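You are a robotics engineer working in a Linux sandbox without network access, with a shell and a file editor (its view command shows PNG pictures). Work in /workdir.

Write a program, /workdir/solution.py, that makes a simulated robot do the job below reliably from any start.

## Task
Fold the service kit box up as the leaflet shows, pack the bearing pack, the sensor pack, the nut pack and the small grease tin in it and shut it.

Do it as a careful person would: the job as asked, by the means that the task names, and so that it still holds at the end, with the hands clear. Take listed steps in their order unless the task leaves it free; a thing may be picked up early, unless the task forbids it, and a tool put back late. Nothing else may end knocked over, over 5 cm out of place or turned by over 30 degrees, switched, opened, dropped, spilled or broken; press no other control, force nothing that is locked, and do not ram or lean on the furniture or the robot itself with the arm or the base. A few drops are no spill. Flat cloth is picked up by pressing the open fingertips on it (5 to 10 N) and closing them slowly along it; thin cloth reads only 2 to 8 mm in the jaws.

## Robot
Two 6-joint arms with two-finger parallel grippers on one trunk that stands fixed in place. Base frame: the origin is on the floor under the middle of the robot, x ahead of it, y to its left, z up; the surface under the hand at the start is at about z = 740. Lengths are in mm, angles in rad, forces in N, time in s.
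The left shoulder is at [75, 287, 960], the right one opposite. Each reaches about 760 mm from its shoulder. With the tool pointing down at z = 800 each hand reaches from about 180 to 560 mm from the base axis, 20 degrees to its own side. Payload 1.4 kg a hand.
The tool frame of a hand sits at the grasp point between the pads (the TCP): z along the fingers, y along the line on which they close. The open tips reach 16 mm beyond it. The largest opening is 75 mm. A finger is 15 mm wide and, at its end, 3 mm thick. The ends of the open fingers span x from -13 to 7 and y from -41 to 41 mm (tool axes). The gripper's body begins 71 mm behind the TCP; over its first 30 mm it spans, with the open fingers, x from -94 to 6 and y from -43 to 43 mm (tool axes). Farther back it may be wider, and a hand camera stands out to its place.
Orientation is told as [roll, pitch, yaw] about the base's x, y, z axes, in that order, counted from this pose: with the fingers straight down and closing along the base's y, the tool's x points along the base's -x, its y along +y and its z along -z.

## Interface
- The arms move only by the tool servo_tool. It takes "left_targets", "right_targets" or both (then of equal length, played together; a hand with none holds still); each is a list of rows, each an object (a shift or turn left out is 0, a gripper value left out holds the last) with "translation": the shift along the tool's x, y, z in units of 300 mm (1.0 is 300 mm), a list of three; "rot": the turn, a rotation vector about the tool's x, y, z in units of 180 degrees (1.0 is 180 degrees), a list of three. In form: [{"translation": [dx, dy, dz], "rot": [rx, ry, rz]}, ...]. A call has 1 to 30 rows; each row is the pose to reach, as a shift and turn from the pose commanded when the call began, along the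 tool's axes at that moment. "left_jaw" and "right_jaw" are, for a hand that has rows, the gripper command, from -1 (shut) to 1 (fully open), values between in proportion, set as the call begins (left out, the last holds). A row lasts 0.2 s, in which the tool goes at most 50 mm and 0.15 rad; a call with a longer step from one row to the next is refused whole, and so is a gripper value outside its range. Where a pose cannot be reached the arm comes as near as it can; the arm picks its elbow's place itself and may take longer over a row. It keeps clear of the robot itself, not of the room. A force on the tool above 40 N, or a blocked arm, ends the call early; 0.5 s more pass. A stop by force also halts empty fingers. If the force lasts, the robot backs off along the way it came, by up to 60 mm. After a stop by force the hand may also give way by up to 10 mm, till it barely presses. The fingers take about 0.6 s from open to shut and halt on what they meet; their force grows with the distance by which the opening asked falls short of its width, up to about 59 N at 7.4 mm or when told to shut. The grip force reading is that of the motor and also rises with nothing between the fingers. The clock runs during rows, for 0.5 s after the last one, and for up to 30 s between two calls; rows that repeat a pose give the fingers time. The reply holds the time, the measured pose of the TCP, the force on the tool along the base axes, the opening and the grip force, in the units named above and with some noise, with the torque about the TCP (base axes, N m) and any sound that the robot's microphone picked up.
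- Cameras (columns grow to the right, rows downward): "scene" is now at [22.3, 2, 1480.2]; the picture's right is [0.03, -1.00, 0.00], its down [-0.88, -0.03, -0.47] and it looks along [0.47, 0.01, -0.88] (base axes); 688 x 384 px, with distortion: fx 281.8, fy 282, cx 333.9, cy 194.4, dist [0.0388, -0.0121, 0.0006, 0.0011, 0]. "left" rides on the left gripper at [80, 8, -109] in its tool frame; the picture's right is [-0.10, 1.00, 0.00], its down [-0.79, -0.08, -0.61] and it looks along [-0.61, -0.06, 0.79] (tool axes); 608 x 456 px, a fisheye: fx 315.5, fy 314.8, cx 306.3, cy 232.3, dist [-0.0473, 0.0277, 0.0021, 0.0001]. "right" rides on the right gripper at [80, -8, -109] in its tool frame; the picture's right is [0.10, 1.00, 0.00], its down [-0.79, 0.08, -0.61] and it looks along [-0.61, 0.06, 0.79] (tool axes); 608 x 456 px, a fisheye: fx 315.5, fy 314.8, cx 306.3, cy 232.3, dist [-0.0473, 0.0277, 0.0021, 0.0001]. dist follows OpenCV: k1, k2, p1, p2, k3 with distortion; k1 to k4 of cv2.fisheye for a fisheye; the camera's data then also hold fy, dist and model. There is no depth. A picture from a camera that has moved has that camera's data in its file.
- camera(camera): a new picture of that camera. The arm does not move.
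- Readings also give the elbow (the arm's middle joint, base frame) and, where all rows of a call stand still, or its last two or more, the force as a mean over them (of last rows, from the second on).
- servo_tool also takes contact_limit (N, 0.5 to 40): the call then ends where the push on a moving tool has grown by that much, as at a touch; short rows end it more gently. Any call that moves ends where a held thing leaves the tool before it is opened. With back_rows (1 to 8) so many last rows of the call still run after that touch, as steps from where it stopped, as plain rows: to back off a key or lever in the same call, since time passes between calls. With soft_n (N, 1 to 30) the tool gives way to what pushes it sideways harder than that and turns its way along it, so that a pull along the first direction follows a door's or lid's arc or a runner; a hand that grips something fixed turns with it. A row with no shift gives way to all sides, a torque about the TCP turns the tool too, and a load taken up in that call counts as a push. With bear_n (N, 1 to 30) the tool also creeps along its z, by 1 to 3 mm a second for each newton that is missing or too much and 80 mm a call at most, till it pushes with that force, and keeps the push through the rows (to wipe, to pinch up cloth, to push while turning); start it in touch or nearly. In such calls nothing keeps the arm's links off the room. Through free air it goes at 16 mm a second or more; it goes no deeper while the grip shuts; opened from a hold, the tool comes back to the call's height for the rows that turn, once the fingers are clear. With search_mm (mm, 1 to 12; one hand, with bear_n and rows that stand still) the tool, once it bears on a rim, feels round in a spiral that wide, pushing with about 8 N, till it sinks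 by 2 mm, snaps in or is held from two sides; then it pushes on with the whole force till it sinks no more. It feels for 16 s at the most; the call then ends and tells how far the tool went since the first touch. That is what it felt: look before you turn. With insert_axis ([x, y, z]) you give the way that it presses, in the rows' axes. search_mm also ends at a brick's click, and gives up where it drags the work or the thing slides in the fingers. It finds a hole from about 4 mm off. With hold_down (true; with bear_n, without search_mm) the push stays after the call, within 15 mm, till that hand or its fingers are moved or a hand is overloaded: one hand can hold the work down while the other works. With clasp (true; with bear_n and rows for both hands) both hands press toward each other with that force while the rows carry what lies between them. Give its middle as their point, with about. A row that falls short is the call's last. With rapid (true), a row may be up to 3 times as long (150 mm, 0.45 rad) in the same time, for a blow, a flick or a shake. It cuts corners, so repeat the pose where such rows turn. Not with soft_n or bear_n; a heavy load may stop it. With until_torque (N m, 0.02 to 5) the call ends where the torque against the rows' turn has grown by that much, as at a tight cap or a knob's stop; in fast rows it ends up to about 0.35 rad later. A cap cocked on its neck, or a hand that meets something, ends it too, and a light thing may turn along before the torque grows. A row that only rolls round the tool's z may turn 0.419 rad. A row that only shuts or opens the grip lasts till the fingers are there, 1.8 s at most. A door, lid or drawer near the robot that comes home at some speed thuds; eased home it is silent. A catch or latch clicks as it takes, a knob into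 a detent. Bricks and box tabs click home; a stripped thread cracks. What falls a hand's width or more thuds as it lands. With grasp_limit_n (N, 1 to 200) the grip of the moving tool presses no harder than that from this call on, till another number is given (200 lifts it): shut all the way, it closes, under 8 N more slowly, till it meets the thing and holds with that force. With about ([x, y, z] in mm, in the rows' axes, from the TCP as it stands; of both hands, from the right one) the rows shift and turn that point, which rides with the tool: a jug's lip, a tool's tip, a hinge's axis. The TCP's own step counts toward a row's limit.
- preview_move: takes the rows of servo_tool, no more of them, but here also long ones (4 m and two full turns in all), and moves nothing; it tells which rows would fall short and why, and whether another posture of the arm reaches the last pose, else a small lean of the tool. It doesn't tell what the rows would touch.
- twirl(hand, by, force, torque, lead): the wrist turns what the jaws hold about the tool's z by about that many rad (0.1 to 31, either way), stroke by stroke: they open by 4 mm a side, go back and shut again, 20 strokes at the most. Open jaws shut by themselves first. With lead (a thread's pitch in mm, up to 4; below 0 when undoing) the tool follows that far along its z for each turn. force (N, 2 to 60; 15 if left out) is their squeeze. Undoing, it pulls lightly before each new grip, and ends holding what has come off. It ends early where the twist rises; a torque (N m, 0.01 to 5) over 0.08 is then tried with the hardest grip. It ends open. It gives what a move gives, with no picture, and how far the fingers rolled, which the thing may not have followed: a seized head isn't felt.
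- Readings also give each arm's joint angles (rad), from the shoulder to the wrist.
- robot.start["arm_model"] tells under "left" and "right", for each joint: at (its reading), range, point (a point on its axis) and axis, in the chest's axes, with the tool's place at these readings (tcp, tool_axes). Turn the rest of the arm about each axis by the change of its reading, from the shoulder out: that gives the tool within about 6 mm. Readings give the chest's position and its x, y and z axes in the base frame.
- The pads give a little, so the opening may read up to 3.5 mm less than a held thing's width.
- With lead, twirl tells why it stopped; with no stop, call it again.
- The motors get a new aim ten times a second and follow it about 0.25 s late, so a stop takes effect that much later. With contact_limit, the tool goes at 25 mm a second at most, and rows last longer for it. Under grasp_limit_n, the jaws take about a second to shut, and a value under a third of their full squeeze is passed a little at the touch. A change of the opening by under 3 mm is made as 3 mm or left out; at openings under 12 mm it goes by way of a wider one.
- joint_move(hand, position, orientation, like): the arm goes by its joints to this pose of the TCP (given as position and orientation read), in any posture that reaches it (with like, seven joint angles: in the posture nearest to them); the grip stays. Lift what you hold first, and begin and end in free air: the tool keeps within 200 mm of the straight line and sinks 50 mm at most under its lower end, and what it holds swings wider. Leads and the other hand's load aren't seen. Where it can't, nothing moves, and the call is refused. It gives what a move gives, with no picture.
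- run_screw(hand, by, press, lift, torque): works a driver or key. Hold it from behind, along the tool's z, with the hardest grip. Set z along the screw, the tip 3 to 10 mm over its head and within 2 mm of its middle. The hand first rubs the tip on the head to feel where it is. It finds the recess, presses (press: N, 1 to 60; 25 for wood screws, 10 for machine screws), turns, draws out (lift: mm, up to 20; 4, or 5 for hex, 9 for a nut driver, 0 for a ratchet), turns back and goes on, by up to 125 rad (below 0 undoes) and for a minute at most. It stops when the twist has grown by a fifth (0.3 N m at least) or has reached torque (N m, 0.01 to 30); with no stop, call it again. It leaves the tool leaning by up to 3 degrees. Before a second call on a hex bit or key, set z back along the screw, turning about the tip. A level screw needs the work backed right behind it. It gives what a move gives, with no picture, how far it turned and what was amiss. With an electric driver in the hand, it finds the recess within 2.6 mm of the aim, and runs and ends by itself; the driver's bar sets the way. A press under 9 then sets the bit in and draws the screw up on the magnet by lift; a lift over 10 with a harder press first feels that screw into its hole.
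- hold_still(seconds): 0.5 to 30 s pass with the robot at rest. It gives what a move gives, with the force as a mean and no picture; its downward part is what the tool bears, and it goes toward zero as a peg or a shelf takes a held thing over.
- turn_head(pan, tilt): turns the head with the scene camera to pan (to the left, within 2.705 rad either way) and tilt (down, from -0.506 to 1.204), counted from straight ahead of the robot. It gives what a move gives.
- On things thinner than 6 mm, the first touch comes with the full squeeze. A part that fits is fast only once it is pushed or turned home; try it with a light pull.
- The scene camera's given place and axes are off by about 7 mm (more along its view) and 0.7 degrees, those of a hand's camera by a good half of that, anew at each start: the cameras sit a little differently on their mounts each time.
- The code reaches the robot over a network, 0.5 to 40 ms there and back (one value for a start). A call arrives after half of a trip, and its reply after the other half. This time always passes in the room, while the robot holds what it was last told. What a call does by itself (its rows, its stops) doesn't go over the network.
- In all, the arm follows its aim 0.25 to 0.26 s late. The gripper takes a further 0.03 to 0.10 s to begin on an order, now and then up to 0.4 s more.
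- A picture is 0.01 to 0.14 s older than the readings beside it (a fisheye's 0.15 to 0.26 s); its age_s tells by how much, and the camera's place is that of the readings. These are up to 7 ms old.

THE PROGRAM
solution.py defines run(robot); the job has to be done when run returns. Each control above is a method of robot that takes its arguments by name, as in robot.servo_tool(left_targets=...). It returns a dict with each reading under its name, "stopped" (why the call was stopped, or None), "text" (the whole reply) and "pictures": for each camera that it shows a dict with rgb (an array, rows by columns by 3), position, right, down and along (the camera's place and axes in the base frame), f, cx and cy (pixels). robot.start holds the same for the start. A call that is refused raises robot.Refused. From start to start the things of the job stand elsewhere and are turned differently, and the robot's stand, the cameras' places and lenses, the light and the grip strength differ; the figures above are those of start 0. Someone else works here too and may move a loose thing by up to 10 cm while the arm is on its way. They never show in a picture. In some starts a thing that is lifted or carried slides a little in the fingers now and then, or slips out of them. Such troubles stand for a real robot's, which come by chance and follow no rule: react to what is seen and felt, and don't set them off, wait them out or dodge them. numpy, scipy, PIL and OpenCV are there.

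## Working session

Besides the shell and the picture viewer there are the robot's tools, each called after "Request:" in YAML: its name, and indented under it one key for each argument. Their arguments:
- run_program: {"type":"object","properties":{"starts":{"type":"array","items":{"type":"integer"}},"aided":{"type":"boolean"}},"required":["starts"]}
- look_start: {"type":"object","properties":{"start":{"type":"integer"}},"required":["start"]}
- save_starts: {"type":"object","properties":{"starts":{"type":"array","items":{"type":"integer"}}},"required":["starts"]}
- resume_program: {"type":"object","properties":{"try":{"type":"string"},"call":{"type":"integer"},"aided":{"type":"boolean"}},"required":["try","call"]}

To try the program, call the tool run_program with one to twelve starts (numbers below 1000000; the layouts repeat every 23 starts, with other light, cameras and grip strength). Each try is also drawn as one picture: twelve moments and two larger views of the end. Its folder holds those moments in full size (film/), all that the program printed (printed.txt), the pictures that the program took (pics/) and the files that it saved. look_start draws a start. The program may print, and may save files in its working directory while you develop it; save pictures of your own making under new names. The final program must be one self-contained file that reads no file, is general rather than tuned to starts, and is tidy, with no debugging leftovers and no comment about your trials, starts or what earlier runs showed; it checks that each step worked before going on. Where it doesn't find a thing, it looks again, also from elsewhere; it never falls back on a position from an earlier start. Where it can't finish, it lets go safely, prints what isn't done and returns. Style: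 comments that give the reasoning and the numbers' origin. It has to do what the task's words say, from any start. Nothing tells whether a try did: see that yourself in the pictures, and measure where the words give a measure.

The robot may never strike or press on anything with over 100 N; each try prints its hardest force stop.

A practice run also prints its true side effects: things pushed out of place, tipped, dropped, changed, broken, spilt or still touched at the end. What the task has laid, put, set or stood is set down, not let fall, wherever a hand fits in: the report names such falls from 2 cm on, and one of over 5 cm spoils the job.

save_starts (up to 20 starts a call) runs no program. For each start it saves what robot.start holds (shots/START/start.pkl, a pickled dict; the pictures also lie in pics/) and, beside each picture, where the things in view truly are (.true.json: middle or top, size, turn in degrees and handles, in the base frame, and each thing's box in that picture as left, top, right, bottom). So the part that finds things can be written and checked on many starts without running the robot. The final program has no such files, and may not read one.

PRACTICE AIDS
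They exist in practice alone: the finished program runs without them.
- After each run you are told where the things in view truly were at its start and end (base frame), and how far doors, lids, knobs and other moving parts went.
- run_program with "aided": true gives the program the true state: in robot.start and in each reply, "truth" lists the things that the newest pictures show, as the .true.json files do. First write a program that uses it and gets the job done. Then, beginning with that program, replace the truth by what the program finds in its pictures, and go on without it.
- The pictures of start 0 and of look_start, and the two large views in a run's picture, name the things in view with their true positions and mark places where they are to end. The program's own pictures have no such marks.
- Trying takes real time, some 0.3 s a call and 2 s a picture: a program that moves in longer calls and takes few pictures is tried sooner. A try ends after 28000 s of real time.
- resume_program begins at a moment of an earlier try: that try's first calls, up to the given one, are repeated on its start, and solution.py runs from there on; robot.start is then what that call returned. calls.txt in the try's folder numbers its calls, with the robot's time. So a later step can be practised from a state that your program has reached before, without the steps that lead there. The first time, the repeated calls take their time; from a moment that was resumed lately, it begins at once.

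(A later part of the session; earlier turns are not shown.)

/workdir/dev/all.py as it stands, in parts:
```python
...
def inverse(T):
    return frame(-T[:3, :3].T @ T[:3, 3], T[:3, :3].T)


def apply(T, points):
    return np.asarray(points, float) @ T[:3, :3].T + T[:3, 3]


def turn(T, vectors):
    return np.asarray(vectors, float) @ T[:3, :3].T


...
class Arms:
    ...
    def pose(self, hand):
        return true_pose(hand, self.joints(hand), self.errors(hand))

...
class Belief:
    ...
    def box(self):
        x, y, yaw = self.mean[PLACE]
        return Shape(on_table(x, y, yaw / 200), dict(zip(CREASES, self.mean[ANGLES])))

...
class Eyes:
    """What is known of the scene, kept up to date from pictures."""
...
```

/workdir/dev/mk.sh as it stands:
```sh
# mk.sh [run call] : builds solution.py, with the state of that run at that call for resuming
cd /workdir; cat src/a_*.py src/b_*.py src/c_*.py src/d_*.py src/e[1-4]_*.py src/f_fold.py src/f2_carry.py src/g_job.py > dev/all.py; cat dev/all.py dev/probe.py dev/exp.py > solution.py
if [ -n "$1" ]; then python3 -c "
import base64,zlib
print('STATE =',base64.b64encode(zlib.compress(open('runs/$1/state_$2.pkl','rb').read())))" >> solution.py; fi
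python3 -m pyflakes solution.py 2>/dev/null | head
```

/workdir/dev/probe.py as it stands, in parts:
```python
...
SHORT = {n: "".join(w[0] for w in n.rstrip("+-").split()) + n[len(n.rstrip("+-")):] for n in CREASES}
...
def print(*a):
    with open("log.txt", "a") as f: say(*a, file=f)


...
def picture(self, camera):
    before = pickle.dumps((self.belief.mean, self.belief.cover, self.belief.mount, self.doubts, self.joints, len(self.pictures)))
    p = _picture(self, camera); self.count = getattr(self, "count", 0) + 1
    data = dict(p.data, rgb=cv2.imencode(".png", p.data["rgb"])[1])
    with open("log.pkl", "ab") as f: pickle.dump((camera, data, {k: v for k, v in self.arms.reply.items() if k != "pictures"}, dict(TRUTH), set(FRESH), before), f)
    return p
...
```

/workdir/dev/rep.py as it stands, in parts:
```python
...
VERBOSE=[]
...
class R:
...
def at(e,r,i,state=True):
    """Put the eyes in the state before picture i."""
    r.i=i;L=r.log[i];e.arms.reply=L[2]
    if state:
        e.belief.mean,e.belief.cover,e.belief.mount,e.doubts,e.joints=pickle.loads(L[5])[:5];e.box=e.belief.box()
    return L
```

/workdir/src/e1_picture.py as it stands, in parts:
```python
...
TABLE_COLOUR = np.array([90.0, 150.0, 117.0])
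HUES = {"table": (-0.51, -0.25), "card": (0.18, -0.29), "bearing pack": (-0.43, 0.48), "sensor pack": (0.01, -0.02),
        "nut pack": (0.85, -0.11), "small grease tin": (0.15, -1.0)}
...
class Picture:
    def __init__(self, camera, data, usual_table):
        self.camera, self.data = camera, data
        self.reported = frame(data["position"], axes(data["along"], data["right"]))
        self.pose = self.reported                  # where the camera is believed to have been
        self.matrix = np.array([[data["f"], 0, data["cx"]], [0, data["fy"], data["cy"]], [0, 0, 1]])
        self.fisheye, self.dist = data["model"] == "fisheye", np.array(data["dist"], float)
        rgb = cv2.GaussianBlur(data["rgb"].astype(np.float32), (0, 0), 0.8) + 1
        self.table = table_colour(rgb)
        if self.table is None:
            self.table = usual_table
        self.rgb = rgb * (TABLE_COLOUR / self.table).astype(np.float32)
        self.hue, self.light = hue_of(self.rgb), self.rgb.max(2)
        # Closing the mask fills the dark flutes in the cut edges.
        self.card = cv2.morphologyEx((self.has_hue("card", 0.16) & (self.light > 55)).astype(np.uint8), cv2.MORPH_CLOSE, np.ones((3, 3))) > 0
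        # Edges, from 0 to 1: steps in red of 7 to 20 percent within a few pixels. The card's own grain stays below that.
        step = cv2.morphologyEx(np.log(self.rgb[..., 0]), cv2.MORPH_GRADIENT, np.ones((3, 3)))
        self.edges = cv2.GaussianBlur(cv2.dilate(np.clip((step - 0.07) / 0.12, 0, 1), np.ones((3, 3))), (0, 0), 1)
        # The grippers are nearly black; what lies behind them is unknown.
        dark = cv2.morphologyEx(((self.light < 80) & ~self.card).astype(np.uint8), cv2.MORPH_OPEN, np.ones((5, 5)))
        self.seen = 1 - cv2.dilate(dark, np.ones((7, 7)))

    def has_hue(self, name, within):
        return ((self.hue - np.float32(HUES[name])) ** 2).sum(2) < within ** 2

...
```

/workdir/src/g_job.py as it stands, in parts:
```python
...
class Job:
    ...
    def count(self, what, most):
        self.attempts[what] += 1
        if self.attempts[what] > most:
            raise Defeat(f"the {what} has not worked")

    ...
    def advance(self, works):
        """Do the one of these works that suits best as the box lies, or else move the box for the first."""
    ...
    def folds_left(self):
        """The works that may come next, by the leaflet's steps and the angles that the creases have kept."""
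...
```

Request:
run_program:
  starts: [12,20,1,4,13,8]
  aided: true

```text
start 12: the program ran to its end; ended at 1105 s after 360 calls; force stops 0; side effects: none; picture: runs/068_start12/film.png
truly, at the start (base frame, mm): service kit box middle [426.0, 207.0, 741.0], turned 10.0 degrees; bearing pack middle [314.0, -142.0, 749.0], turned -99.0 degrees; service kit box inside top [426.0, 208.0, 743.0], turned 10.0 degrees; sensor pack middle [428.0, -252.0, 749.0], turned -5.0 degrees; nut pack middle [494.0, -110.0, 749.0], turned 72.0 degrees; small grease tin middle [303.0, -262.0, 749.0], turned 134.0 degrees; service kit box left front ear middle [329.0, 85.0, 741.0], turned to -0.0 degrees (shut 90.0, open 0.0); service kit box left side middle [311.0, 186.0, 741.0], turned to 0.0 degrees (shut 90.0, open 0.0); service kit box front wall middle [444.0, 106.0, 741.0], turned to -0.0 degrees (shut 90.0, open 0.0); service kit box wall top middle [449.0, 77.0, 741.0], turned to -0.0 degrees (shut 90.0, open 0.0); service kit box inner wall middle [454.0, 49.0, 741.0], turned to -0.0 degrees (shut 90.0, open 0.0); service kit box left back ear middle [293.0, 286.0, 741.0], turned to 0.0 degrees (shut 90.0, open 0.0); service kit box back wall middle [408.0, 307.0, 741.0], turned to -0.0 degrees (shut 90.0, open 0.0); service kit box left lid wing middle [285.0, 387.0, 741.0], turned to 0.0 degrees (shut 90.0, open 0.0); service kit box right front ear middle [559.0, 126.0, 741.0], turned to -0.0 degrees (shut 90.0, open 0.0); service kit box right side middle [541.0, 227.0, 741.0], turned to 0.0 degrees (shut 90.0, open 0.0)
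truly, at the end (base frame, mm): service kit box middle [397.0, 30.0, 742.0], turned 20.0 degrees; bearing pack middle [369.0, -234.0, 749.0], turned -1.0 degrees; service kit box inside top [396.0, 32.0, 743.0], turned 20.0 degrees; sensor pack middle [428.0, -252.0, 749.0], turned -5.0 degrees; nut pack middle [509.0, -199.0, 749.0], turned 179.0 degrees; small grease tin middle [303.0, -262.0, 749.0], turned 134.0 degrees; service kit box left side middle [310.0, -1.0, 767.0], turned to 90.0 degrees (shut 90.0, open 0.0); service kit box left back ear middle [312.0, 79.0, 767.0], turned to 87.1 degrees (shut 90.0, open 0.0); service kit box left front ear middle [363.0, -60.0, 767.0], turned to 89.6 degrees (shut 90.0, open 0.0); service kit box wall top middle [422.0, -39.0, 793.0], turned to 80.4 degrees (shut 90.0, open 0.0); service kit box inner wall middle [420.0, -35.0, 769.0], turned to 98.7 degrees (shut 90.0, open 0.0); service kit box front wall middle [423.0, -42.0, 767.0], turned to 89.5 degrees (shut 90.0, open 0.0); service kit box back wall middle [362.0, 126.0, 741.0], turned to -0.0 degrees (shut 90.0, open 0.0); service kit box right back ear middle [431.0, 122.0, 768.0], turned to 86.3 degrees (shut 90.0, open 0.0); service kit box right side middle [483.0, 61.0, 767.0], turned to 88.9 degrees (shut 90.0, open 0.0); service kit box left lid wing middle [247.0, 191.0, 761.0], turned to 92.3 degrees (shut 90.0, open 0.0)
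truly, parts that move: service kit box left front ear turns from 90 (shut) to 0 (open) degrees: -0 at the start, -14.5 to 149.7 on the way, 89.6 at the end; service kit box left side turns from 90 (shut) to 0 (open) degrees: 0 at the start, 0 to 143.1 on the way, 90 at the end; service kit box front wall turns from 90 (shut) to 0 (open) degrees: -0 at the start, -0.4 to 90.7 on the way, 89.5 at the end; service kit box wall top turns from 90 (shut) to 0 (open) degrees: -0 at the start, -0.2 to 82 on the way, 80.4 at the end; service kit box inner wall turns from 90 (shut) to 0 (open) degrees: -0 at the start, -0 to 121.4 on the way, 98.7 at the end; service kit box left back ear turns from 90 (shut) to 0 (open) degrees: 0 at the start, -14.8 to 150.2 on the way, 87.1 at the end; service kit box back wall turns from 90 (shut) to 0 (open) degrees: -0 at the start, -1.1 to 5.6 on the way, -0 at the end; service kit box left lid wing turns from 90 (shut) to 0 (open) degrees: 0 at the start, 0 to 154.6 on the way, 92.3 at the end
FAILED Defeat('the arms have no way to do the sweep of the wing+') 
end call 360 1105s real 1520s cpu 462s

start 20: the program ran to its end; ended at 2041 s after 866 calls; force stops 1, the hardest at 40 N; side effects: none; picture: runs/068_start20/film.png
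truly, at the start (base frame, mm): service kit box middle [485.0, 268.0, 741.0], turned 32.0 degrees; bearing pack middle [404.0, -221.0, 749.0], turned 30.0 degrees; service kit box inside top [484.0, 269.0, 743.0], turned 32.0 degrees; sensor pack middle [617.0, -125.0, 749.0], turned 88.0 degrees; nut pack middle [374.0, 8.0, 749.0], turned 128.0 degrees; small grease tin middle [528.0, -126.0, 749.0], turned 60.0 degrees; service kit box left side middle [385.0, 206.0, 741.0], turned to 0.0 degrees (shut 90.0, open 0.0); service kit box left back ear middle [332.0, 293.0, 741.0], turned to 0.0 degrees (shut 90.0, open 0.0); service kit box left front ear middle [440.0, 119.0, 741.0], turned to -0.0 degrees (shut 90.0, open 0.0); service kit box back wall middle [431.0, 355.0, 741.0], turned to -0.0 degrees (shut 90.0, open 0.0); service kit box front wall middle [539.0, 181.0, 741.0], turned to -0.0 degrees (shut 90.0, open 0.0); service kit box left lid wing middle [288.0, 384.0, 741.0], turned to 0.0 degrees (shut 90.0, open 0.0); service kit box wall top middle [554.0, 157.0, 741.0], turned to -0.0 degrees (shut 90.0, open 0.0); service kit box inner wall middle [569.0, 132.0, 741.0], turned to -0.0 degrees (shut 90.0, open 0.0); service kit box lid middle [380.0, 437.0, 741.0], turned to -0.0 degrees (shut 90.0, open 0.0); service kit box right side middle [584.0, 330.0, 741.0], turned to -0.0 degrees (shut 90.0, open 0.0)
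truly, at the end (base frame, mm): service kit box middle [390.0, 27.0, 741.0], turned 20.0 degrees; bearing pack middle [354.0, 5.0, 752.0], turned 110.0 degrees; service kit box inside top [390.0, 29.0, 743.0], turned 20.0 degrees; sensor pack middle [447.0, -203.0, 749.0], turned -179.0 degrees; nut pack middle [407.0, 52.0, 752.0], turned 110.0 degrees; small grease tin middle [434.0, 7.0, 752.0], turned -100.0 degrees; service kit box wall top middle [415.0, -42.0, 793.0], turned to 77.9 degrees (shut 90.0, open 0.0); service kit box front wall middle [416.0, -45.0, 767.0], turned to 89.6 degrees (shut 90.0, open 0.0); service kit box inner wall middle [414.0, -38.0, 769.0], turned to 101.1 degrees (shut 90.0, open 0.0); service kit box right front ear middle [474.0, -21.0, 768.0], turned to 89.6 degrees (shut 90.0, open 0.0); service kit box left side middle [304.0, -3.0, 767.0], turned to 89.8 degrees (shut 90.0, open 0.0); service kit box right side middle [477.0, 58.0, 767.0], turned to 88.6 degrees (shut 90.0, open 0.0); service kit box lid flap middle [331.0, 193.0, 900.0], turned to 66.8 degrees (shut 90.0, open 0.0); service kit box left back ear middle [306.0, 76.0, 767.0], turned to 89.2 degrees (shut 90.0, open 0.0); service kit box right back ear middle [425.0, 119.0, 768.0], turned to 86.6 degrees (shut 90.0, open 0.0); service kit box lid middle [337.0, 176.0, 820.0], turned to 47.1 degrees (shut 90.0, open 0.0)
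truly, parts that move: service kit box left side turns from 90 (shut) to 0 (open) degrees: 0 at the start, 0 to 146.2 on the way, 89.8 at the end; service kit box left back ear turns from 90 (shut) to 0 (open) degrees: 0 at the start, -23.1 to 149.5 on the way, 89.2 at the end; service kit box left front ear turns from 90 (shut) to 0 (open) degrees: -0 at the start, -22.8 to 150.3 on the way, 89.6 at the end; service kit box back wall turns from 90 (shut) to 0 (open) degrees: -0 at the start, -1.4 to 36.9 on the way, 16.4 at the end; service kit box front wall turns from 90 (shut) to 0 (open) degrees: -0 at the start, -0.5 to 90.7 on the way, 89.6 at the end; service kit box left lid wing turns from 90 (shut) to 0 (open) degrees: 0 at the start, 0 to 152.3 on the way, 91 at the end; service kit box wall top turns from 90 (shut) to 0 (open) degrees: -0 at the start, -0.2 to 79.5 on the way, 77.9 at the end; service kit box inner wall turns from 90 (shut) to 0 (open) degrees: -0 at the start, -0 to 121.7 on the way, 101.1 at the end
FAILED Defeat('the carrying of the sensor pack has not worked') 
end call 866 2041s real 2298s cpu 362s

start 1: the program ran to its end; ended at 1191 s after 498 calls; force stops 2, the hardest at 40 N; side effects: none; picture: runs/068_start1/film.png
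truly, at the start (base frame, mm): service kit box middle [389.0, 69.0, 741.0], turned -3.0 degrees; bearing pack middle [422.0, -259.0, 749.0], turned 171.0 degrees; service kit box inside top [389.0, 71.0, 743.0], turned -3.0 degrees; sensor pack middle [522.0, -142.0, 749.0], turned 13.0 degrees; nut pack middle [259.0, -225.0, 749.0], turned 166.0 degrees; small grease tin middle [281.0, -153.0, 749.0], turned -7.0 degrees; service kit box left side middle [272.0, 75.0, 741.0], turned to 0.0 degrees (shut 90.0, open 0.0); service kit box left front ear middle [267.0, -28.0, 741.0], turned to -0.0 degrees (shut 90.0, open 0.0); service kit box left back ear middle [277.0, 176.0, 741.0], turned to 0.0 degrees (shut 90.0, open 0.0); service kit box front wall middle [384.0, -33.0, 741.0], turned to -0.0 degrees (shut 90.0, open 0.0); service kit box wall top middle [383.0, -62.0, 741.0], turned to -0.0 degrees (shut 90.0, open 0.0); service kit box back wall middle [394.0, 171.0, 741.0], turned to -0.0 degrees (shut 90.0, open 0.0); service kit box inner wall middle [382.0, -90.0, 741.0], turned to -0.0 degrees (shut 90.0, open 0.0); service kit box left lid wing middle [292.0, 276.0, 741.0], turned to 0.0 degrees (shut 90.0, open 0.0); service kit box right side middle [506.0, 64.0, 741.0], turned to 0.0 degrees (shut 90.0, open 0.0); service kit box right front ear middle [501.0, -39.0, 741.0], turned to -0.0 degrees (shut 90.0, open 0.0)
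truly, at the end (base frame, mm): service kit box middle [406.0, 15.0, 742.0], turned -11.0 degrees; service kit box inside top [406.0, 16.0, 743.0], turned -11.0 degrees; nut pack middle [259.0, -225.0, 749.0], turned 166.0 degrees; small grease tin middle [281.0, -153.0, 749.0], turned -7.0 degrees; service kit box back wall middle [426.0, 115.0, 742.0], turned to -0.0 degrees (shut 90.0, open 0.0); service kit box lid middle [446.0, 210.0, 741.0], turned to 0.0 degrees (shut 90.0, open 0.0); service kit box right back ear middle [483.0, 75.0, 768.0], turned to 87.6 degrees (shut 90.0, open 0.0); service kit box left lid wing middle [343.0, 234.0, 749.0], turned to 21.4 degrees (shut 90.0, open 0.0); service kit box left back ear middle [359.0, 101.0, 767.0], turned to 86.1 degrees (shut 90.0, open 0.0); service kit box right lid wing middle [551.0, 192.0, 742.0], turned to 1.3 degrees (shut 90.0, open 0.0); service kit box lid flap middle [464.0, 299.0, 749.0], turned to 21.0 degrees (shut 90.0, open 0.0); service kit box right side middle [496.0, -4.0, 767.0], turned to 89.0 degrees (shut 90.0, open 0.0); service kit box left side middle [316.0, 33.0, 767.0], turned to 89.9 degrees (shut 90.0, open 0.0); service kit box wall top middle [392.0, -57.0, 793.0], turned to 83.7 degrees (shut 90.0, open 0.0); service kit box front wall middle [391.0, -61.0, 767.0], turned to 89.5 degrees (shut 90.0, open 0.0); leaflet middle [710.0, 128.0, 873.0], turned -97.0 degrees
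truly, parts that move: service kit box left side turns from 90 (shut) to 0 (open) degrees: 0 at the start, 0 to 138.9 on the way, 89.9 at the end; service kit box left front ear turns from 90 (shut) to 0 (open) degrees: -0 at the start, -6.4 to 149.2 on the way, 89.6 at the end; service kit box left back ear turns from 90 (shut) to 0 (open) degrees: 0 at the start, -6.6 to 150 on the way, 86.1 at the end; service kit box front wall turns from 90 (shut) to 0 (open) degrees: -0 at the start, -0.2 to 92.4 on the way, 89.5 at the end; service kit box wall top turns from 90 (shut) to 0 (open) degrees: -0 at the start, -20.4 to 85.6 on the way, 83.7 at the end; service kit box back wall turns from 90 (shut) to 0 (open) degrees: -0 at the start, -1.2 to 4.1 on the way, -0 at the end; service kit box inner wall turns from 90 (shut) to 0 (open) degrees: -0 at the start, -0 to 131.5 on the way, 95.4 at the end; service kit box left lid wing turns from 90 (shut) to 0 (open) degrees: 0 at the start, 0 to 41.8 on the way, 21.4 at the end
FAILED Defeat('the sweep of the wing- has not worked') 
end call 498 1191s real 1392s cpu 167s

start 4: the program ran to its end; ended at 1127 s after 435 calls; force stops 0; side effects: none; picture: runs/068_start4/film.png
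truly, at the start (base frame, mm): service kit box middle [428.0, 188.0, 741.0], turned 13.0 degrees; bearing pack middle [408.0, -57.0, 749.0], turned 118.0 degrees; service kit box inside top [428.0, 190.0, 743.0], turned 13.0 degrees; sensor pack middle [380.0, -208.0, 749.0], turned -178.0 degrees; nut pack middle [541.0, -155.0, 749.0], turned -47.0 degrees; small grease tin middle [259.0, 4.0, 749.0], turned -108.0 degrees; service kit box left side middle [314.0, 162.0, 741.0], turned to 0.0 degrees (shut 90.0, open 0.0); service kit box left front ear middle [337.0, 62.0, 741.0], turned to -0.0 degrees (shut 90.0, open 0.0); service kit box left back ear middle [292.0, 261.0, 741.0], turned to 0.0 degrees (shut 90.0, open 0.0); service kit box front wall middle [451.0, 88.0, 741.0], turned to -0.0 degrees (shut 90.0, open 0.0); service kit box wall top middle [457.0, 60.0, 741.0], turned to -0.0 degrees (shut 90.0, open 0.0); service kit box inner wall middle [463.0, 32.0, 741.0], turned to -0.0 degrees (shut 90.0, open 0.0); service kit box back wall middle [406.0, 288.0, 741.0], turned to -0.0 degrees (shut 90.0, open 0.0); service kit box left lid wing middle [280.0, 362.0, 741.0], turned to 0.0 degrees (shut 90.0, open 0.0); service kit box right side middle [543.0, 214.0, 741.0], turned to 0.0 degrees (shut 90.0, open 0.0); service kit box right front ear middle [565.0, 114.0, 741.0], turned to -0.0 degrees (shut 90.0, open 0.0)
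truly, at the end (base frame, mm): service kit box middle [405.0, 27.0, 742.0], turned 21.0 degrees; bearing pack middle [461.0, -214.0, 749.0], turned 180.0 degrees; service kit box inside top [404.0, 29.0, 743.0], turned 21.0 degrees; sensor pack middle [380.0, -208.0, 749.0], turned -178.0 degrees; nut pack middle [541.0, -155.0, 749.0], turned -47.0 degrees; small grease tin middle [301.0, -192.0, 749.0], turned -116.0 degrees; service kit box wall top middle [431.0, -42.0, 793.0], turned to 78.4 degrees (shut 90.0, open 0.0); service kit box inner wall middle [430.0, -38.0, 769.0], turned to 100.6 degrees (shut 90.0, open 0.0); service kit box front wall middle [432.0, -45.0, 767.0], turned to 89.6 degrees (shut 90.0, open 0.0); service kit box left side middle [320.0, -5.0, 767.0], turned to 91.3 degrees (shut 90.0, open 0.0); service kit box right front ear middle [490.0, -19.0, 768.0], turned to 89.6 degrees (shut 90.0, open 0.0); service kit box right side middle [491.0, 60.0, 767.0], turned to 88.7 degrees (shut 90.0, open 0.0); service kit box left back ear middle [320.0, 75.0, 766.0], turned to 86.8 degrees (shut 90.0, open 0.0); service kit box right back ear middle [438.0, 120.0, 768.0], turned to 86.7 degrees (shut 90.0, open 0.0); service kit box back wall middle [369.0, 123.0, 742.0], turned to -0.0 degrees (shut 90.0, open 0.0); service kit box right lid wing middle [414.0, 247.0, 761.0], turned to 90.8 degrees (shut 90.0, open 0.0)
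truly, parts that move: service kit box left side turns from 90 (shut) to 0 (open) degrees: 0 at the start, 0 to 145.7 on the way, 91.3 at the end; service kit box left front ear turns from 90 (shut) to 0 (open) degrees: -0 at the start, -21.6 to 142.4 on the way, 89.6 at the end; service kit box left back ear turns from 90 (shut) to 0 (open) degrees: 0 at the start, -21.9 to 149.9 on the way, 86.8 at the end; service kit box front wall turns from 90 (shut) to 0 (open) degrees: -0 at the start, -0.1 to 91 on the way, 89.6 at the end; service kit box wall top turns from 90 (shut) to 0 (open) degrees: -0 at the start, -0.1 to 80 on the way, 78.4 at the end; service kit box inner wall turns from 90 (shut) to 0 (open) degrees: -0 at the start, -0 to 121.1 on the way, 100.6 at the end; service kit box back wall turns from 90 (shut) to 0 (open) degrees: -0 at the start, -1.1 to 5.2 on the way, -0 at the end; service kit box left lid wing turns from 90 (shut) to 0 (open) degrees: 0 at the start, 0 to 154.1 on the way, 91.8 at the end
FAILED Defeat('the sweep of the back has not worked') 
end call 435 1127s real 1289s cpu 215s

start 13: the program ran to its end; ended at 1285 s after 546 calls; force stops 0; side effects: none; picture: runs/068_start13/film.png
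truly, at the start (base frame, mm): service kit box middle [494.0, 169.0, 741.0], turned 6.0 degrees; bearing pack middle [600.0, -197.0, 749.0], turned 53.0 degrees; service kit box inside top [494.0, 170.0, 743.0], turned 6.0 degrees; sensor pack middle [499.0, -220.0, 749.0], turned -80.0 degrees; nut pack middle [595.0, -112.0, 749.0], turned 157.0 degrees; small grease tin middle [395.0, -93.0, 749.0], turned 143.0 degrees; service kit box left side middle [377.0, 156.0, 741.0], turned to 0.0 degrees (shut 90.0, open 0.0); service kit box left front ear middle [388.0, 54.0, 741.0], turned to -0.0 degrees (shut 90.0, open 0.0); service kit box left back ear middle [367.0, 257.0, 741.0], turned to 0.0 degrees (shut 90.0, open 0.0); service kit box front wall middle [505.0, 67.0, 741.0], turned to -0.0 degrees (shut 90.0, open 0.0); service kit box wall top middle [508.0, 38.0, 741.0], turned to -0.0 degrees (shut 90.0, open 0.0); service kit box inner wall middle [511.0, 10.0, 741.0], turned to -0.0 degrees (shut 90.0, open 0.0); service kit box back wall middle [483.0, 270.0, 741.0], turned to -0.0 degrees (shut 90.0, open 0.0); service kit box left lid wing middle [366.0, 358.0, 741.0], turned to 0.0 degrees (shut 90.0, open 0.0); service kit box right side middle [610.0, 181.0, 741.0], turned to 0.0 degrees (shut 90.0, open 0.0); service kit box right front ear middle [621.0, 79.0, 741.0], turned to -0.0 degrees (shut 90.0, open 0.0)
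truly, at the end (base frame, mm): service kit box middle [442.0, 22.0, 741.0], turned 20.0 degrees; service kit box inside top [442.0, 24.0, 743.0], turned 20.0 degrees; sensor pack middle [502.0, -286.0, 749.0], turned -91.0 degrees; nut pack middle [677.0, -134.0, 749.0], turned 149.0 degrees; small grease tin middle [415.0, -286.0, 749.0], turned -53.0 degrees; service kit box lid flap middle [381.0, 190.0, 899.0], turned to 67.9 degrees (shut 90.0, open 0.0); service kit box left lid wing middle [312.0, 127.0, 832.0], turned to 91.9 degrees (shut 90.0, open 0.0); service kit box lid middle [388.0, 171.0, 820.0], turned to 44.4 degrees (shut 90.0, open 0.0); service kit box right lid wing middle [475.0, 187.0, 832.0], turned to 89.5 degrees (shut 90.0, open 0.0); service kit box left back ear middle [358.0, 69.0, 767.0], turned to 89.6 degrees (shut 90.0, open 0.0); service kit box back wall middle [408.0, 117.0, 749.0], turned to 17.6 degrees (shut 90.0, open 0.0); service kit box left side middle [357.0, -9.0, 767.0], turned to 90.6 degrees (shut 90.0, open 0.0); service kit box right back ear middle [476.0, 113.0, 767.0], turned to 89.5 degrees (shut 90.0, open 0.0); service kit box wall top middle [468.0, -47.0, 793.0], turned to 81.9 degrees (shut 90.0, open 0.0); service kit box left front ear middle [410.0, -68.0, 767.0], turned to 89.6 degrees (shut 90.0, open 0.0); service kit box right side middle [528.0, 54.0, 767.0], turned to 89.8 degrees (shut 90.0, open 0.0)
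truly, parts that move: service kit box left side turns from 90 (shut) to 0 (open) degrees: 0 at the start, 0 to 146.7 on the way, 90.6 at the end; service kit box left front ear turns from 90 (shut) to 0 (open) degrees: -0 at the start, -23.9 to 149.3 on the way, 89.6 at the end; service kit box left back ear turns from 90 (shut) to 0 (open) degrees: 0 at the start, -24.2 to 150.1 on the way, 89.6 at the end; service kit box front wall turns from 90 (shut) to 0 (open) degrees: -0 at the start, -0.2 to 92.9 on the way, 89.5 at the end; service kit box wall top turns from 90 (shut) to 0 (open) degrees: -0 at the start, -2.8 to 83.9 on the way, 81.9 at the end; service kit box inner wall turns from 90 (shut) to 0 (open) degrees: -0 at the start, -0 to 128.9 on the way, 97.3 at the end; service kit box back wall turns from 90 (shut) to 0 (open) degrees: -0 at the start, -1.2 to 39.4 on the way, 17.6 at the end; service kit box left lid wing turns from 90 (shut) to 0 (open) degrees: 0 at the start, 0 to 153.8 on the way, 91.9 at the end
FAILED Defeat('the nut pack is out of reach') 
end call 546 1285s real 1421s cpu 110s

start 8: the program ran to its end; ended at 93 s after 63 calls; force stops 6, the hardest at 49 N; side effects: none; picture: runs/068_start8/film.png
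truly, at the start (base frame, mm): service kit box middle [390.0, 287.0, 741.0], turned 15.0 degrees; bearing pack middle [553.0, -95.0, 749.0], turned 145.0 degrees; service kit box inside top [389.0, 289.0, 743.0], turned 15.0 degrees; sensor pack middle [418.0, 27.0, 749.0], turned 166.0 degrees; nut pack middle [289.0, -71.0, 749.0], turned -87.0 degrees; small grease tin middle [235.0, 88.0, 749.0], turned 178.0 degrees; service kit box left side middle [276.0, 258.0, 741.0], turned to 0.0 degrees (shut 90.0, open 0.0); service kit box left front ear middle [302.0, 159.0, 741.0], turned to -0.0 degrees (shut 90.0, open 0.0); service kit box front wall middle [416.0, 188.0, 741.0], turned to -0.0 degrees (shut 90.0, open 0.0); service kit box wall top middle [423.0, 161.0, 741.0], turned to -0.0 degrees (shut 90.0, open 0.0); service kit box left back ear middle [251.0, 356.0, 741.0], turned to 0.0 degrees (shut 90.0, open 0.0); service kit box inner wall middle [430.0, 133.0, 741.0], turned to -0.0 degrees (shut 90.0, open 0.0); service kit box back wall middle [364.0, 386.0, 741.0], turned to -0.0 degrees (shut 90.0, open 0.0); service kit box right side middle [503.0, 317.0, 741.0], turned to 0.0 degrees (shut 90.0, open 0.0); service kit box right front ear middle [529.0, 218.0, 741.0], turned to -0.0 degrees (shut 90.0, open 0.0); service kit box left lid wing middle [236.0, 457.0, 741.0], turned to 0.0 degrees (shut 90.0, open 0.0)
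truly, at the end (base frame, mm): service kit box middle [390.0, 287.0, 742.0], turned 15.0 degrees; bearing pack middle [553.0, -95.0, 749.0], turned 145.0 degrees; service kit box inside top [389.0, 289.0, 743.0], turned 15.0 degrees; sensor pack middle [418.0, 27.0, 749.0], turned 166.0 degrees; nut pack middle [289.0, -71.0, 749.0], turned -87.0 degrees; small grease tin middle [235.0, 88.0, 749.0], turned 178.0 degrees; service kit box left side middle [276.0, 258.0, 742.0], turned to 0.0 degrees (shut 90.0, open 0.0); service kit box left front ear middle [302.0, 159.0, 742.0], turned to 0.0 degrees (shut 90.0, open 0.0); service kit box left back ear middle [251.0, 356.0, 742.0], turned to 0.0 degrees (shut 90.0, open 0.0); service kit box front wall middle [416.0, 188.0, 742.0], turned to 0.0 degrees (shut 90.0, open 0.0); service kit box back wall middle [364.0, 386.0, 742.0], turned to -0.0 degrees (shut 90.0, open 0.0); service kit box wall top middle [423.0, 161.0, 742.0], turned to -0.0 degrees (shut 90.0, open 0.0); service kit box left lid wing middle [236.0, 457.0, 741.0], turned to 0.0 degrees (shut 90.0, open 0.0); service kit box inner wall middle [430.0, 133.0, 742.0], turned to -0.0 degrees (shut 90.0, open 0.0); service kit box lid middle [340.0, 480.0, 741.0], turned to -0.0 degrees (shut 90.0, open 0.0); service kit box right side middle [503.0, 317.0, 741.0], turned to -0.0 degrees (shut 90.0, open 0.0)
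truly, parts that move: service kit box left side turns from 90 (shut) to 0 (open) degrees: 0 at the start, 0 to 0 on the way, 0 at the end; service kit box left front ear turns from 90 (shut) to 0 (open) degrees: -0 at the start, -0 to -0 on the way, 0 at the end; service kit box front wall turns from 90 (shut) to 0 (open) degrees: -0 at the start, -0 to -0 on the way, 0 at the end; service kit box wall top turns from 90 (shut) to 0 (open) degrees: -0 at the start, -0 to -0 on the way, -0 at the end; service kit box left back ear turns from 90 (shut) to 0 (open) degrees: 0 at the start, 0 to 0 on the way, 0 at the end; service kit box inner wall turns from 90 (shut) to 0 (open) degrees: -0 at the start, -0 to -0 on the way, -0 at the end; service kit box back wall turns from 90 (shut) to 0 (open) degrees: -0 at the start, -0 to -0 on the way, -0 at the end; service kit box right side turns from 90 (shut) to 0 (open) degrees: 0 at the start, 0 to 0 on the way, -0 at the end
FAILED Defeat('the pinch of the side- has not worked') 
end call 63 93s real 86s cpu 16s
```

```bash
cd /workdir; cat > dev/lg.sh <<'E'
# lg.sh run [from-regex] [lines] [width]: the log without the advance lines
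f=/workdir/runs/$1/log.txt
awk -v p="${2:-.}" '$0~p{s=1} s' $f | sed -E 's/^-- (advance|carry) call ([0-9]+) ([0-9]+s) real [0-9]+s box/-- \2 \3/; s/ d\[[^]]*\]//; s/ of the / /; s/np.float64//g; s/ +/ /g' | head -${3:-40} | cut -c1-${4:-170}
E
sh dev/lg.sh 068_start8 . 14; echo; sh dev/lg.sh 068_start4 "sweep of the wing\\\\+" 40
```

```text
-- 15 31s [391.5 284.2 14.5]
== pinch side-: left 18 [0, -1, 0, 33] None call 15
STOP stopped in row 12 (left hand): the force on the tool passed its limit at 43 N (the readings are from after the stop); the commanded pose is now the measured one []
pinch side-: the hand was stopped
 #8 l 45s 48/55 e[1 -4 -0] s-=-1?(0)
 #9 s 45s 76/79 e[1 -4 -0] s-=5(0)
-- 23 45s [391.1 283.1 14.6]
== pinch side-: left 20 [0, -1, 0, 33] None call 23
STOP stopped in row 11 (left hand): the force on the tool passed its limit at 44 N (the readings are from after the stop); the commanded pose is now the measured one []
pinch side-: the hand was stopped
 #11 l 55s 44/49 e[2 -4 -0] s-=4?(-0)
 #12 s 55s 78/81 e[1 -4 -0] s-=4(-0)
-- 31 55s [391.5 283.1 14.6]
== pinch side-: left 20 [0, -1, 0, 33] None call 31

== sweep wing+: left 31 [0, [-0.1, -0.2, -1.0]] (0, 160) call 364
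 #80 r 1056s 48/55 e[-0 -5 0] fl=24?(22) w+=86?(91)
 #81 l 1056s 68/77 e[-0 -4 -0] fl=22(22) w+=89(91)
-- 389 1056s [404.6 22.8 20.7]
== sweep back: left 36 [-66, [0.1, -0.2, -1.0]] (50, -35) call 389
 #82 r 1065s 81/126 LOST e[-0 -4 -0]
sweep back: the box is not as it was
 #84 l 1070s 49/66 e[-2 -4 -1] w-=93?
 #85 s 1070s 198/209 e[-1 -4 -1] w-=93
-- 398 1070s [403.7 22.8 20.4]
== sweep back: left 36 [-66, [0.1, -0.2, -1.0]] (50, -35) call 398
 #86 r 1079s 57/105 LOST e[-1 -4 -1]
sweep back: the box is not as it was
-- 406 1083s [403.3 22.4 20.5]
== sweep back: left 36 [-66, [0.1, -0.2, -1.0]] (50, -35) call 406
 #89 r 1091s 17/127 LOST e[-2 -5 -0]
sweep back: the box is not as it was
-- 414 1095s [403.5 22.6 20.5]
== sweep back: left 36 [-66, [0.1, -0.2, -1.0]] (50, -35) call 414
 #92 r 1103s 34/143 LOST e[-2 -4 -0]
sweep back: the box is not as it was
-- 421 1106s [403.5 22.5 20.6]
== sweep back: left 36 [-66, [0.1, -0.2, -1.0]] (50, -35) call 421
 #95 r 1113s 31/137 LOST e[-1 -5 -0]
sweep back: the box is not as it was
-- 428 1117s [403.3 22.5 20.5]
== sweep back: left 36 [-66, [0.1, -0.2, -1.0]] (50, -35) call 428
 #98 r 1124s 32/137 LOST e[-2 -5 -0]
sweep back: the box is not as it was
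-- 435 1127s [403.2 22.4 20.5]
== sweep back: left 36 [-66, [0.1, -0.2, -1.0]] (50, -35) call 435
```

```bash
cd /workdir; export OMP_NUM_THREADS=1 OPENBLAS_NUM_THREADS=1; cat dev/v6.py dev/rep.py; sed -n 16,23p runs/068_start8/calls.txt; python3 dev/v6.py 068_start4:82,89 068_start8:7,8
```

```text
"""v6.py run n1,n2..: replay glances (numbers as printed) and draw them."""
from rep import *
def draw(p,box,col,im):
    for n in PANELS:
        c=box.corners(n);pts=np.vstack([np.linspace(a,b,8) for a,b in zip(c,np.roll(c,-1,0))])
        cv2.polylines(im,[np.clip(p.project(pts)*16,-3e4,3e4).astype(np.int32)],True,col,1,cv2.LINE_AA,4)
if __name__=='__main__':
  ims=[]
  for spec in sys.argv[1:]:
    run,ns=spec.split(':');r=R(run);e=Eyes(r)
    for n in map(int,ns.split(',')):
        L=at(e,r,n-1);e.pictures=[];d=dict(e.doubts);p=e.glance(L[0]);im=p.data['rgb'].copy()
        im[p.seen==0]//=2;draw(p,e.box,(255,255,0),im)
        print(n,L[0],d,{k:round(e.box.angles[k]) for k in d},e.doubts,e.last[1].sum(),len(e.last[1]))
        if d and hasattr(e,'curve') and not e.lost: print(dict(zip(e.curve[0][::3].round().astype(int).tolist(),(e.curve[1]-e.curve[1].min())[::3].round().astype(int).tolist())))
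        cv2.putText(im,f'{run} #{n}',(5,20),0,.6,(255,255,255),2);ims.append(im)
  montage(ims,2,'../pics/m.png')
"""Replays logged pictures."""
from util import *
import time,sys,re
def source(names=None):
    import os
    return open('/workdir/dev/all.py').read()
VERBOSE=[]
exec(source())
def entries(run):
    out=[]
    with open(f'/workdir/runs/{run}/log.pkl','rb') as f:
        while True:
            try: e=list(pickle.load(f))
            except EOFError: return out
            e[1]['rgb']=cv2.imdecode(e[1]['rgb'],1);out.append(e)
class R:
    def __init__(s,run): s.start=pickle.load(open(f'/workdir/runs/{run}/start.pkl','rb'));s.log=entries(run);s.i=0
    def camera(s,camera):
        e=s.log[s.i];assert e[0]==camera;return {'pictures':{camera:e[1]}}
def at(e,r,i,state=True):
    """Put the eyes in the state before picture i."""
    r.i=i;L=r.log[i];e.arms.reply=L[2]
    if state:
        e.belief.mean,e.belief.cover,e.belief.mount,e.doubts,e.joints=pickle.loads(L[5])[:5];e.box=e.belief.box()
    return L
16 38.4 s servo_tool
17 38.4 s camera
18 40.0 s servo_tool
19 42.7 s servo_tool
20 43.4 s servo_tool
21 44.9 s servo_tool
22 44.9 s camera
23 45.1 s camera
82 right {} {} {} 81 126
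89 right {} {} {} 17 127
7 left {} {} {} 83 89
8 left {'side-': (15, 10)} {'side-': -1} {'side-': (15, 10)} 48 55
{-4: 2, 5: 2, 14: 12, 23: 31, 32: 81, 41: 107, 50: 139}Traceback (most recent call last):
  File "/workdir/dev/v6.py", line 17, in <module>
    montage(ims,2,'../pics/m.png')
    ~~~~~~~^^^^^^^^^^^^^^^^^^^^^^^
  File "/workdir/dev/util.py", line 32, in montage
    M.save(out)
    ~~~~~~^^^^^
    fp = builtins.open(filename, "w+b")
FileNotFoundError: [Errno 2] No such file or directory: '../pics/m.png'
```

```bash
cd /workdir/dev; export OMP_NUM_THREADS=1 OPENBLAS_NUM_THREADS=1; python3 v6.py 068_start4:82,89 068_start8:7,8 >/dev/null; python3 - <<'E'
from rep import *
r=R('068_start8')
for i in (6,7):
    L=r.log[i][2];print({k:v for k,v in L.items() if k.startswith('left')})
E
```

```text
{'left_position': [276.2, 261.2, 793.1], 'left_orientation': [0.021, 0.066, -1.412], 'left_contact_force': [0.0, 0.0, -0.9], 'left_mean force': [0.75, -0.18, 0.1], 'left_torque': [-0.01, -0.02, 0.0], 'left_opening': 65.0, 'left_gripper_force': 0.0, 'left_joint angles': [0.4, 0.206, 0.0, 2.449, 0.504, 1.637, -1.012], 'left_elbow': [128.0, 270.9, 1218.0], "left joints allow a turn about the tool's z of": [1.047, -3.316]}
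{'left_position': [272.3, 261.1, 811.8], 'left_orientation': [-0.026, 0.075, -1.438], 'left_contact_force': [-0.2, 0.6, -0.4], 'left_torque': [0.01, -0.02, -0.04], 'left_opening': 65.0, 'left_gripper_force': 0.0, 'left_joint angles': [0.398, 0.164, 0.0, 2.398, 0.639, 1.621, -1.037], 'left_elbow': [117.9, 275.0, 1220.0], "left joints allow a turn about the tool's z of": [0.873, -3.316]}
```

View /workdir/pics/m.png

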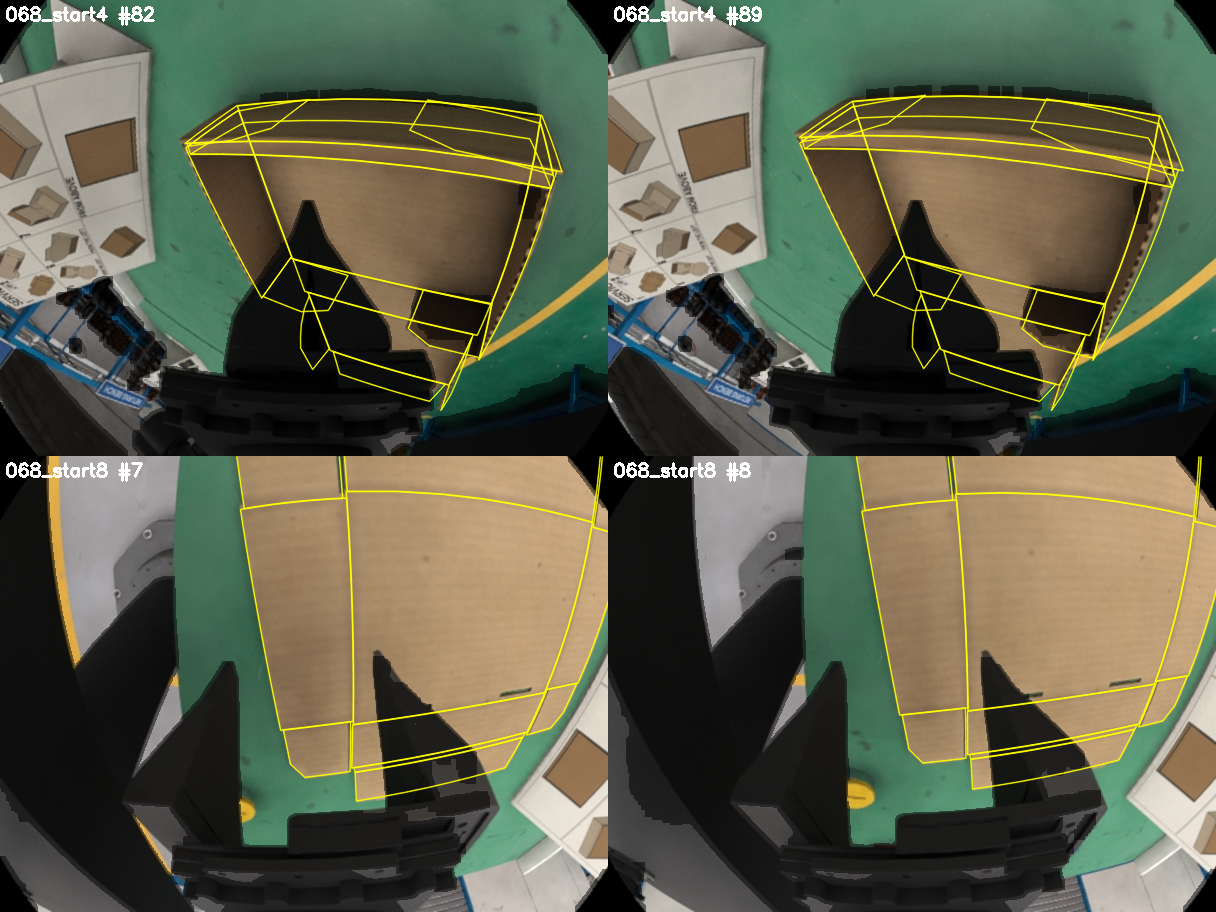

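```bash
cd /workdir/dev; export OMP_NUM_THREADS=1 OPENBLAS_NUM_THREADS=1; python3 - <<'E'
from rep import *
np.set_printoptions(precision=2,suppress=True,linewidth=170)
r=R('068_start4');e=Eyes(r);L=at(e,r,81);p=e.picture(L[0])
for u in (300,400,500):
    print(u,[(v,p.rgb[v,u].round().astype(int).tolist(),p.hue[v,u].round(2).tolist()) for v in (85,95,108,118,128,138)].__repr__().replace('000000','')[:0])
    for v in (85,95,108,118,128,138): print('  ',v,p.rgb[v,u].round(),p.hue[v,u])
# hue statistics of model-card and model-table pixels over several runs
import matplotlib
E
cd ..; sh dev/lg.sh 068_start1 "pinch of the wing-" 30; echo; sh dev/lg.sh 068_start12 "pinch of the wing-" 40 | grep -v "#"
```

```text
300 
   85 [ 65. 101.  81.] [-0.45 -0.22]
   95 [50. 77. 60.] [-0.43 -0.25]
   108 [76. 67. 44.] [ 0.13 -0.4 ]
   118 [91. 80. 54.] [ 0.13 -0.39]
   128 [92. 81. 54.] [ 0.13 -0.41]
   138 [126. 105.  73.] [ 0.18 -0.35]
400 
   85 [ 62. 100.  78.] [-0.48 -0.25]
   95 [49. 75. 58.] [-0.44 -0.25]
   108 [76. 67. 45.] [ 0.12 -0.4 ]
   118 [84. 74. 49.] [ 0.13 -0.4 ]
   128 [87. 76. 51.] [ 0.13 -0.4 ]
   138 [87. 77. 51.] [ 0.12 -0.4 ]
500 
   85 [ 69. 107.  85.] [-0.43 -0.23]
   95 [58. 94. 72.] [-0.49 -0.26]
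   108 [53. 55. 38.] [-0.04 -0.37]
   118 [73. 65. 43.] [ 0.12 -0.43]
   128 [83. 73. 48.] [ 0.13 -0.41]
   138 [87. 77. 51.] [ 0.12 -0.41]
== pinch wing-: left 19 [0, -1, 0, 33] None call 339
held 844s call 347 t=84 i=95 w-=37 | l [-84. 200.4 0.5] want [-82. 199. 2.] F [-0.5 -1.2 26. ] w 38.6 10.0
 #74 l 848s 59/67 e[-1 2 0] w-=15?(15)
 #75 s 848s 117/129 e[-1 1 0] w-=15(15)
-- 351 848s [407.3 48.2 -10.7]
== pinch wing-: left 24 [0, -1, 0, 28] None call 351
held 876s call 359 t=84 i=95 w-=42 | l [-85.7 202.7 2.4] want [-82. 199. 2.] F [-1.6 -0. 21.7] w 38.6 9.3
 #77 l 880s 69/83 e[0 2 0] w-=20?(20)
 #78 s 880s 134/144 e[-0 1 -0] w-=20(20)
-- 363 880s [408.8 49. -10.1]
== drag box: left 45 ['side-', 0, -1, 0, 1] None call 363
 #79 l 917s 87/95 e[0 1 0] i=98?(95)
 #80 l 931s 90/115 e[0 1 0] i=98?(95)
 #81 s 931s 73/80 e[-0 2 -0] i=98(95)
-- 376 931s [403.8 16.7 -10.1]
== sweep wing-: left 33 [-40, [0.3, 0.0, -1.0]] (40, 160) call 376
 #84 r 993s 71/73 e[2 0 -0] w-=23?(21)
 #85 l 993s 77/78 e[1 1 0] w-=20(21)
-- 401 993s [405.4 16. -10.8]
== sweep wing-: left 34 [0, [0.3, 0.0, -1.0]] (0, 190) call 401
 #88 r 1043s 50/57 e[1 1 0] w-=23?(21)
 #89 l 1043s 74/75 e[1 0 -0] w-=22(21)
-- 425 1043s [405.6 15.3 -11. ]
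== sweep wing-: left 34 [0, [0.3, 0.0, -1.0]] (0, 190) call 425
 #92 r 1093s 49/55 e[-1 -0 -0] w-=21?(21)
 #93 l 1093s 73/74 e[-0 0 -0] w-=23(21)
-- 449 1093s [404.9 14.5 -11.5]
== sweep wing-: left 34 [0, [0.3, 0.0, -1.0]] (0, 190) call 449
 #96 r 1141s 49/55 e[0 1 -1] w-=23?(21)
 #97 l 1141s 74/75 e[-0 0 -1] w-=23(21)

== pinch wing-: left 14 [0, -1, 0, 28] None call 298
held 903s call 306 w-=32 | l [-83.1 199.3 2. ] want [-82. 199. 2.1] F [-3.2 -0.5 28.6] w 39.2 14.3
-- 310 908s [404.9 18.1 -8.2]
== pinch wing-: left 19 [0, -1, 0, 28] None call 310
held 963s call 318 w-=47 | l [-85.2 200.6 2.5] want [-82. 199. 2.1] F [-2.4 0.5 22.3] w 38.9 6.9
-- 322 967s [404.7 18.4 -8. ]
== sweep wing-: left 30 [0, [0.1, -0.2, -1.0]] (0, 190) call 322
-- 347 1049s [406.2 18.6 -8. ]
== drag box: left 45 ['side-', 0, -1, 0, 1] None call 347
-- 360 1105s [403.6 28.7 19.9]Traceback (most recent call last):
  File "<stdin>", line 8, in <module>
ModuleNotFoundError: No module named 'matplotlib'
```

```bash
cd /workdir; export OMP_NUM_THREADS=1 OPENBLAS_NUM_THREADS=1; python3 - <<'E'
def sub(f,a,b,n=1):
    s=open(f).read(); assert s.count(a)>=1,(f,a); open(f,'w').write(s.replace(a,b) if n==0 else s.replace(a,b,n))
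P='src/e1_picture.py'
sub(P,'"card": (0.18, -0.29)','"card": (0.15, -0.32)')
sub(P,'(self.has_hue("card", 0.16) & (self.light > 55))','(self.has_hue("card", 0.18) & (self.light > 50))')
sub(P,'''        dark = cv2.morphologyEx(((self.light < 80) & ~self.card).astype(np.uint8), cv2.MORPH_OPEN, np.ones((5, 5)))
''','''        dark = (self.light < 80) & ~self.card & ~(self.has_hue("table", 0.17) & (self.light > 50))
        dark = cv2.morphologyEx(dark.astype(np.uint8), cv2.MORPH_OPEN, np.ones((5, 5)))
''')
E
sh dev/mk.sh; cd dev; python3 v6.py 068_start4:82,86,89,92; cd ..; cat > dev/exp.py <<'E'
VERBOSE += [1, 1]
def note(self, tag, hand=None):
    B = inverse(self.box.base);k = self.arms.key[hand];r = self.arms.reply
    print(tag, hand[0], " ".join(f"{SHORT[n]}={FRESH[n]['now']:.0f}" for n in WATCH if n in FRESH), apply(B @ self.arms.pose(hand), k.point), apply(B @ k.pose, k.point), turn(B, k.force), turn(B, r[hand + '_contact_force']), r[hand + '_opening'])
Eyes.note = note
def once(self):
    self.advance(self.folds_left())
Job.run = once
WATCH = ["wing-", "lid"]
E
cp dev/exp.py dev/exp_once.py; sh dev/mk.sh 068_start1 401
```

```text
82 right {} {} {'lid': (np.float64(-0.8094027730107951), 15)} 110 152
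86 right {} {} {'lid': (np.float64(-0.8149423206098971), 15), 'front ear-': (np.float64(86.3950674524462), 15)} 94 123
89 right {} {} {'front ear-': (np.float64(86.25371242039202), 15)} 122 163
92 right {} {} {'lid': (np.float64(-0.8040538699096343), 15), 'front ear-': (np.float64(86.25367240080446), 15)} 94 125
```

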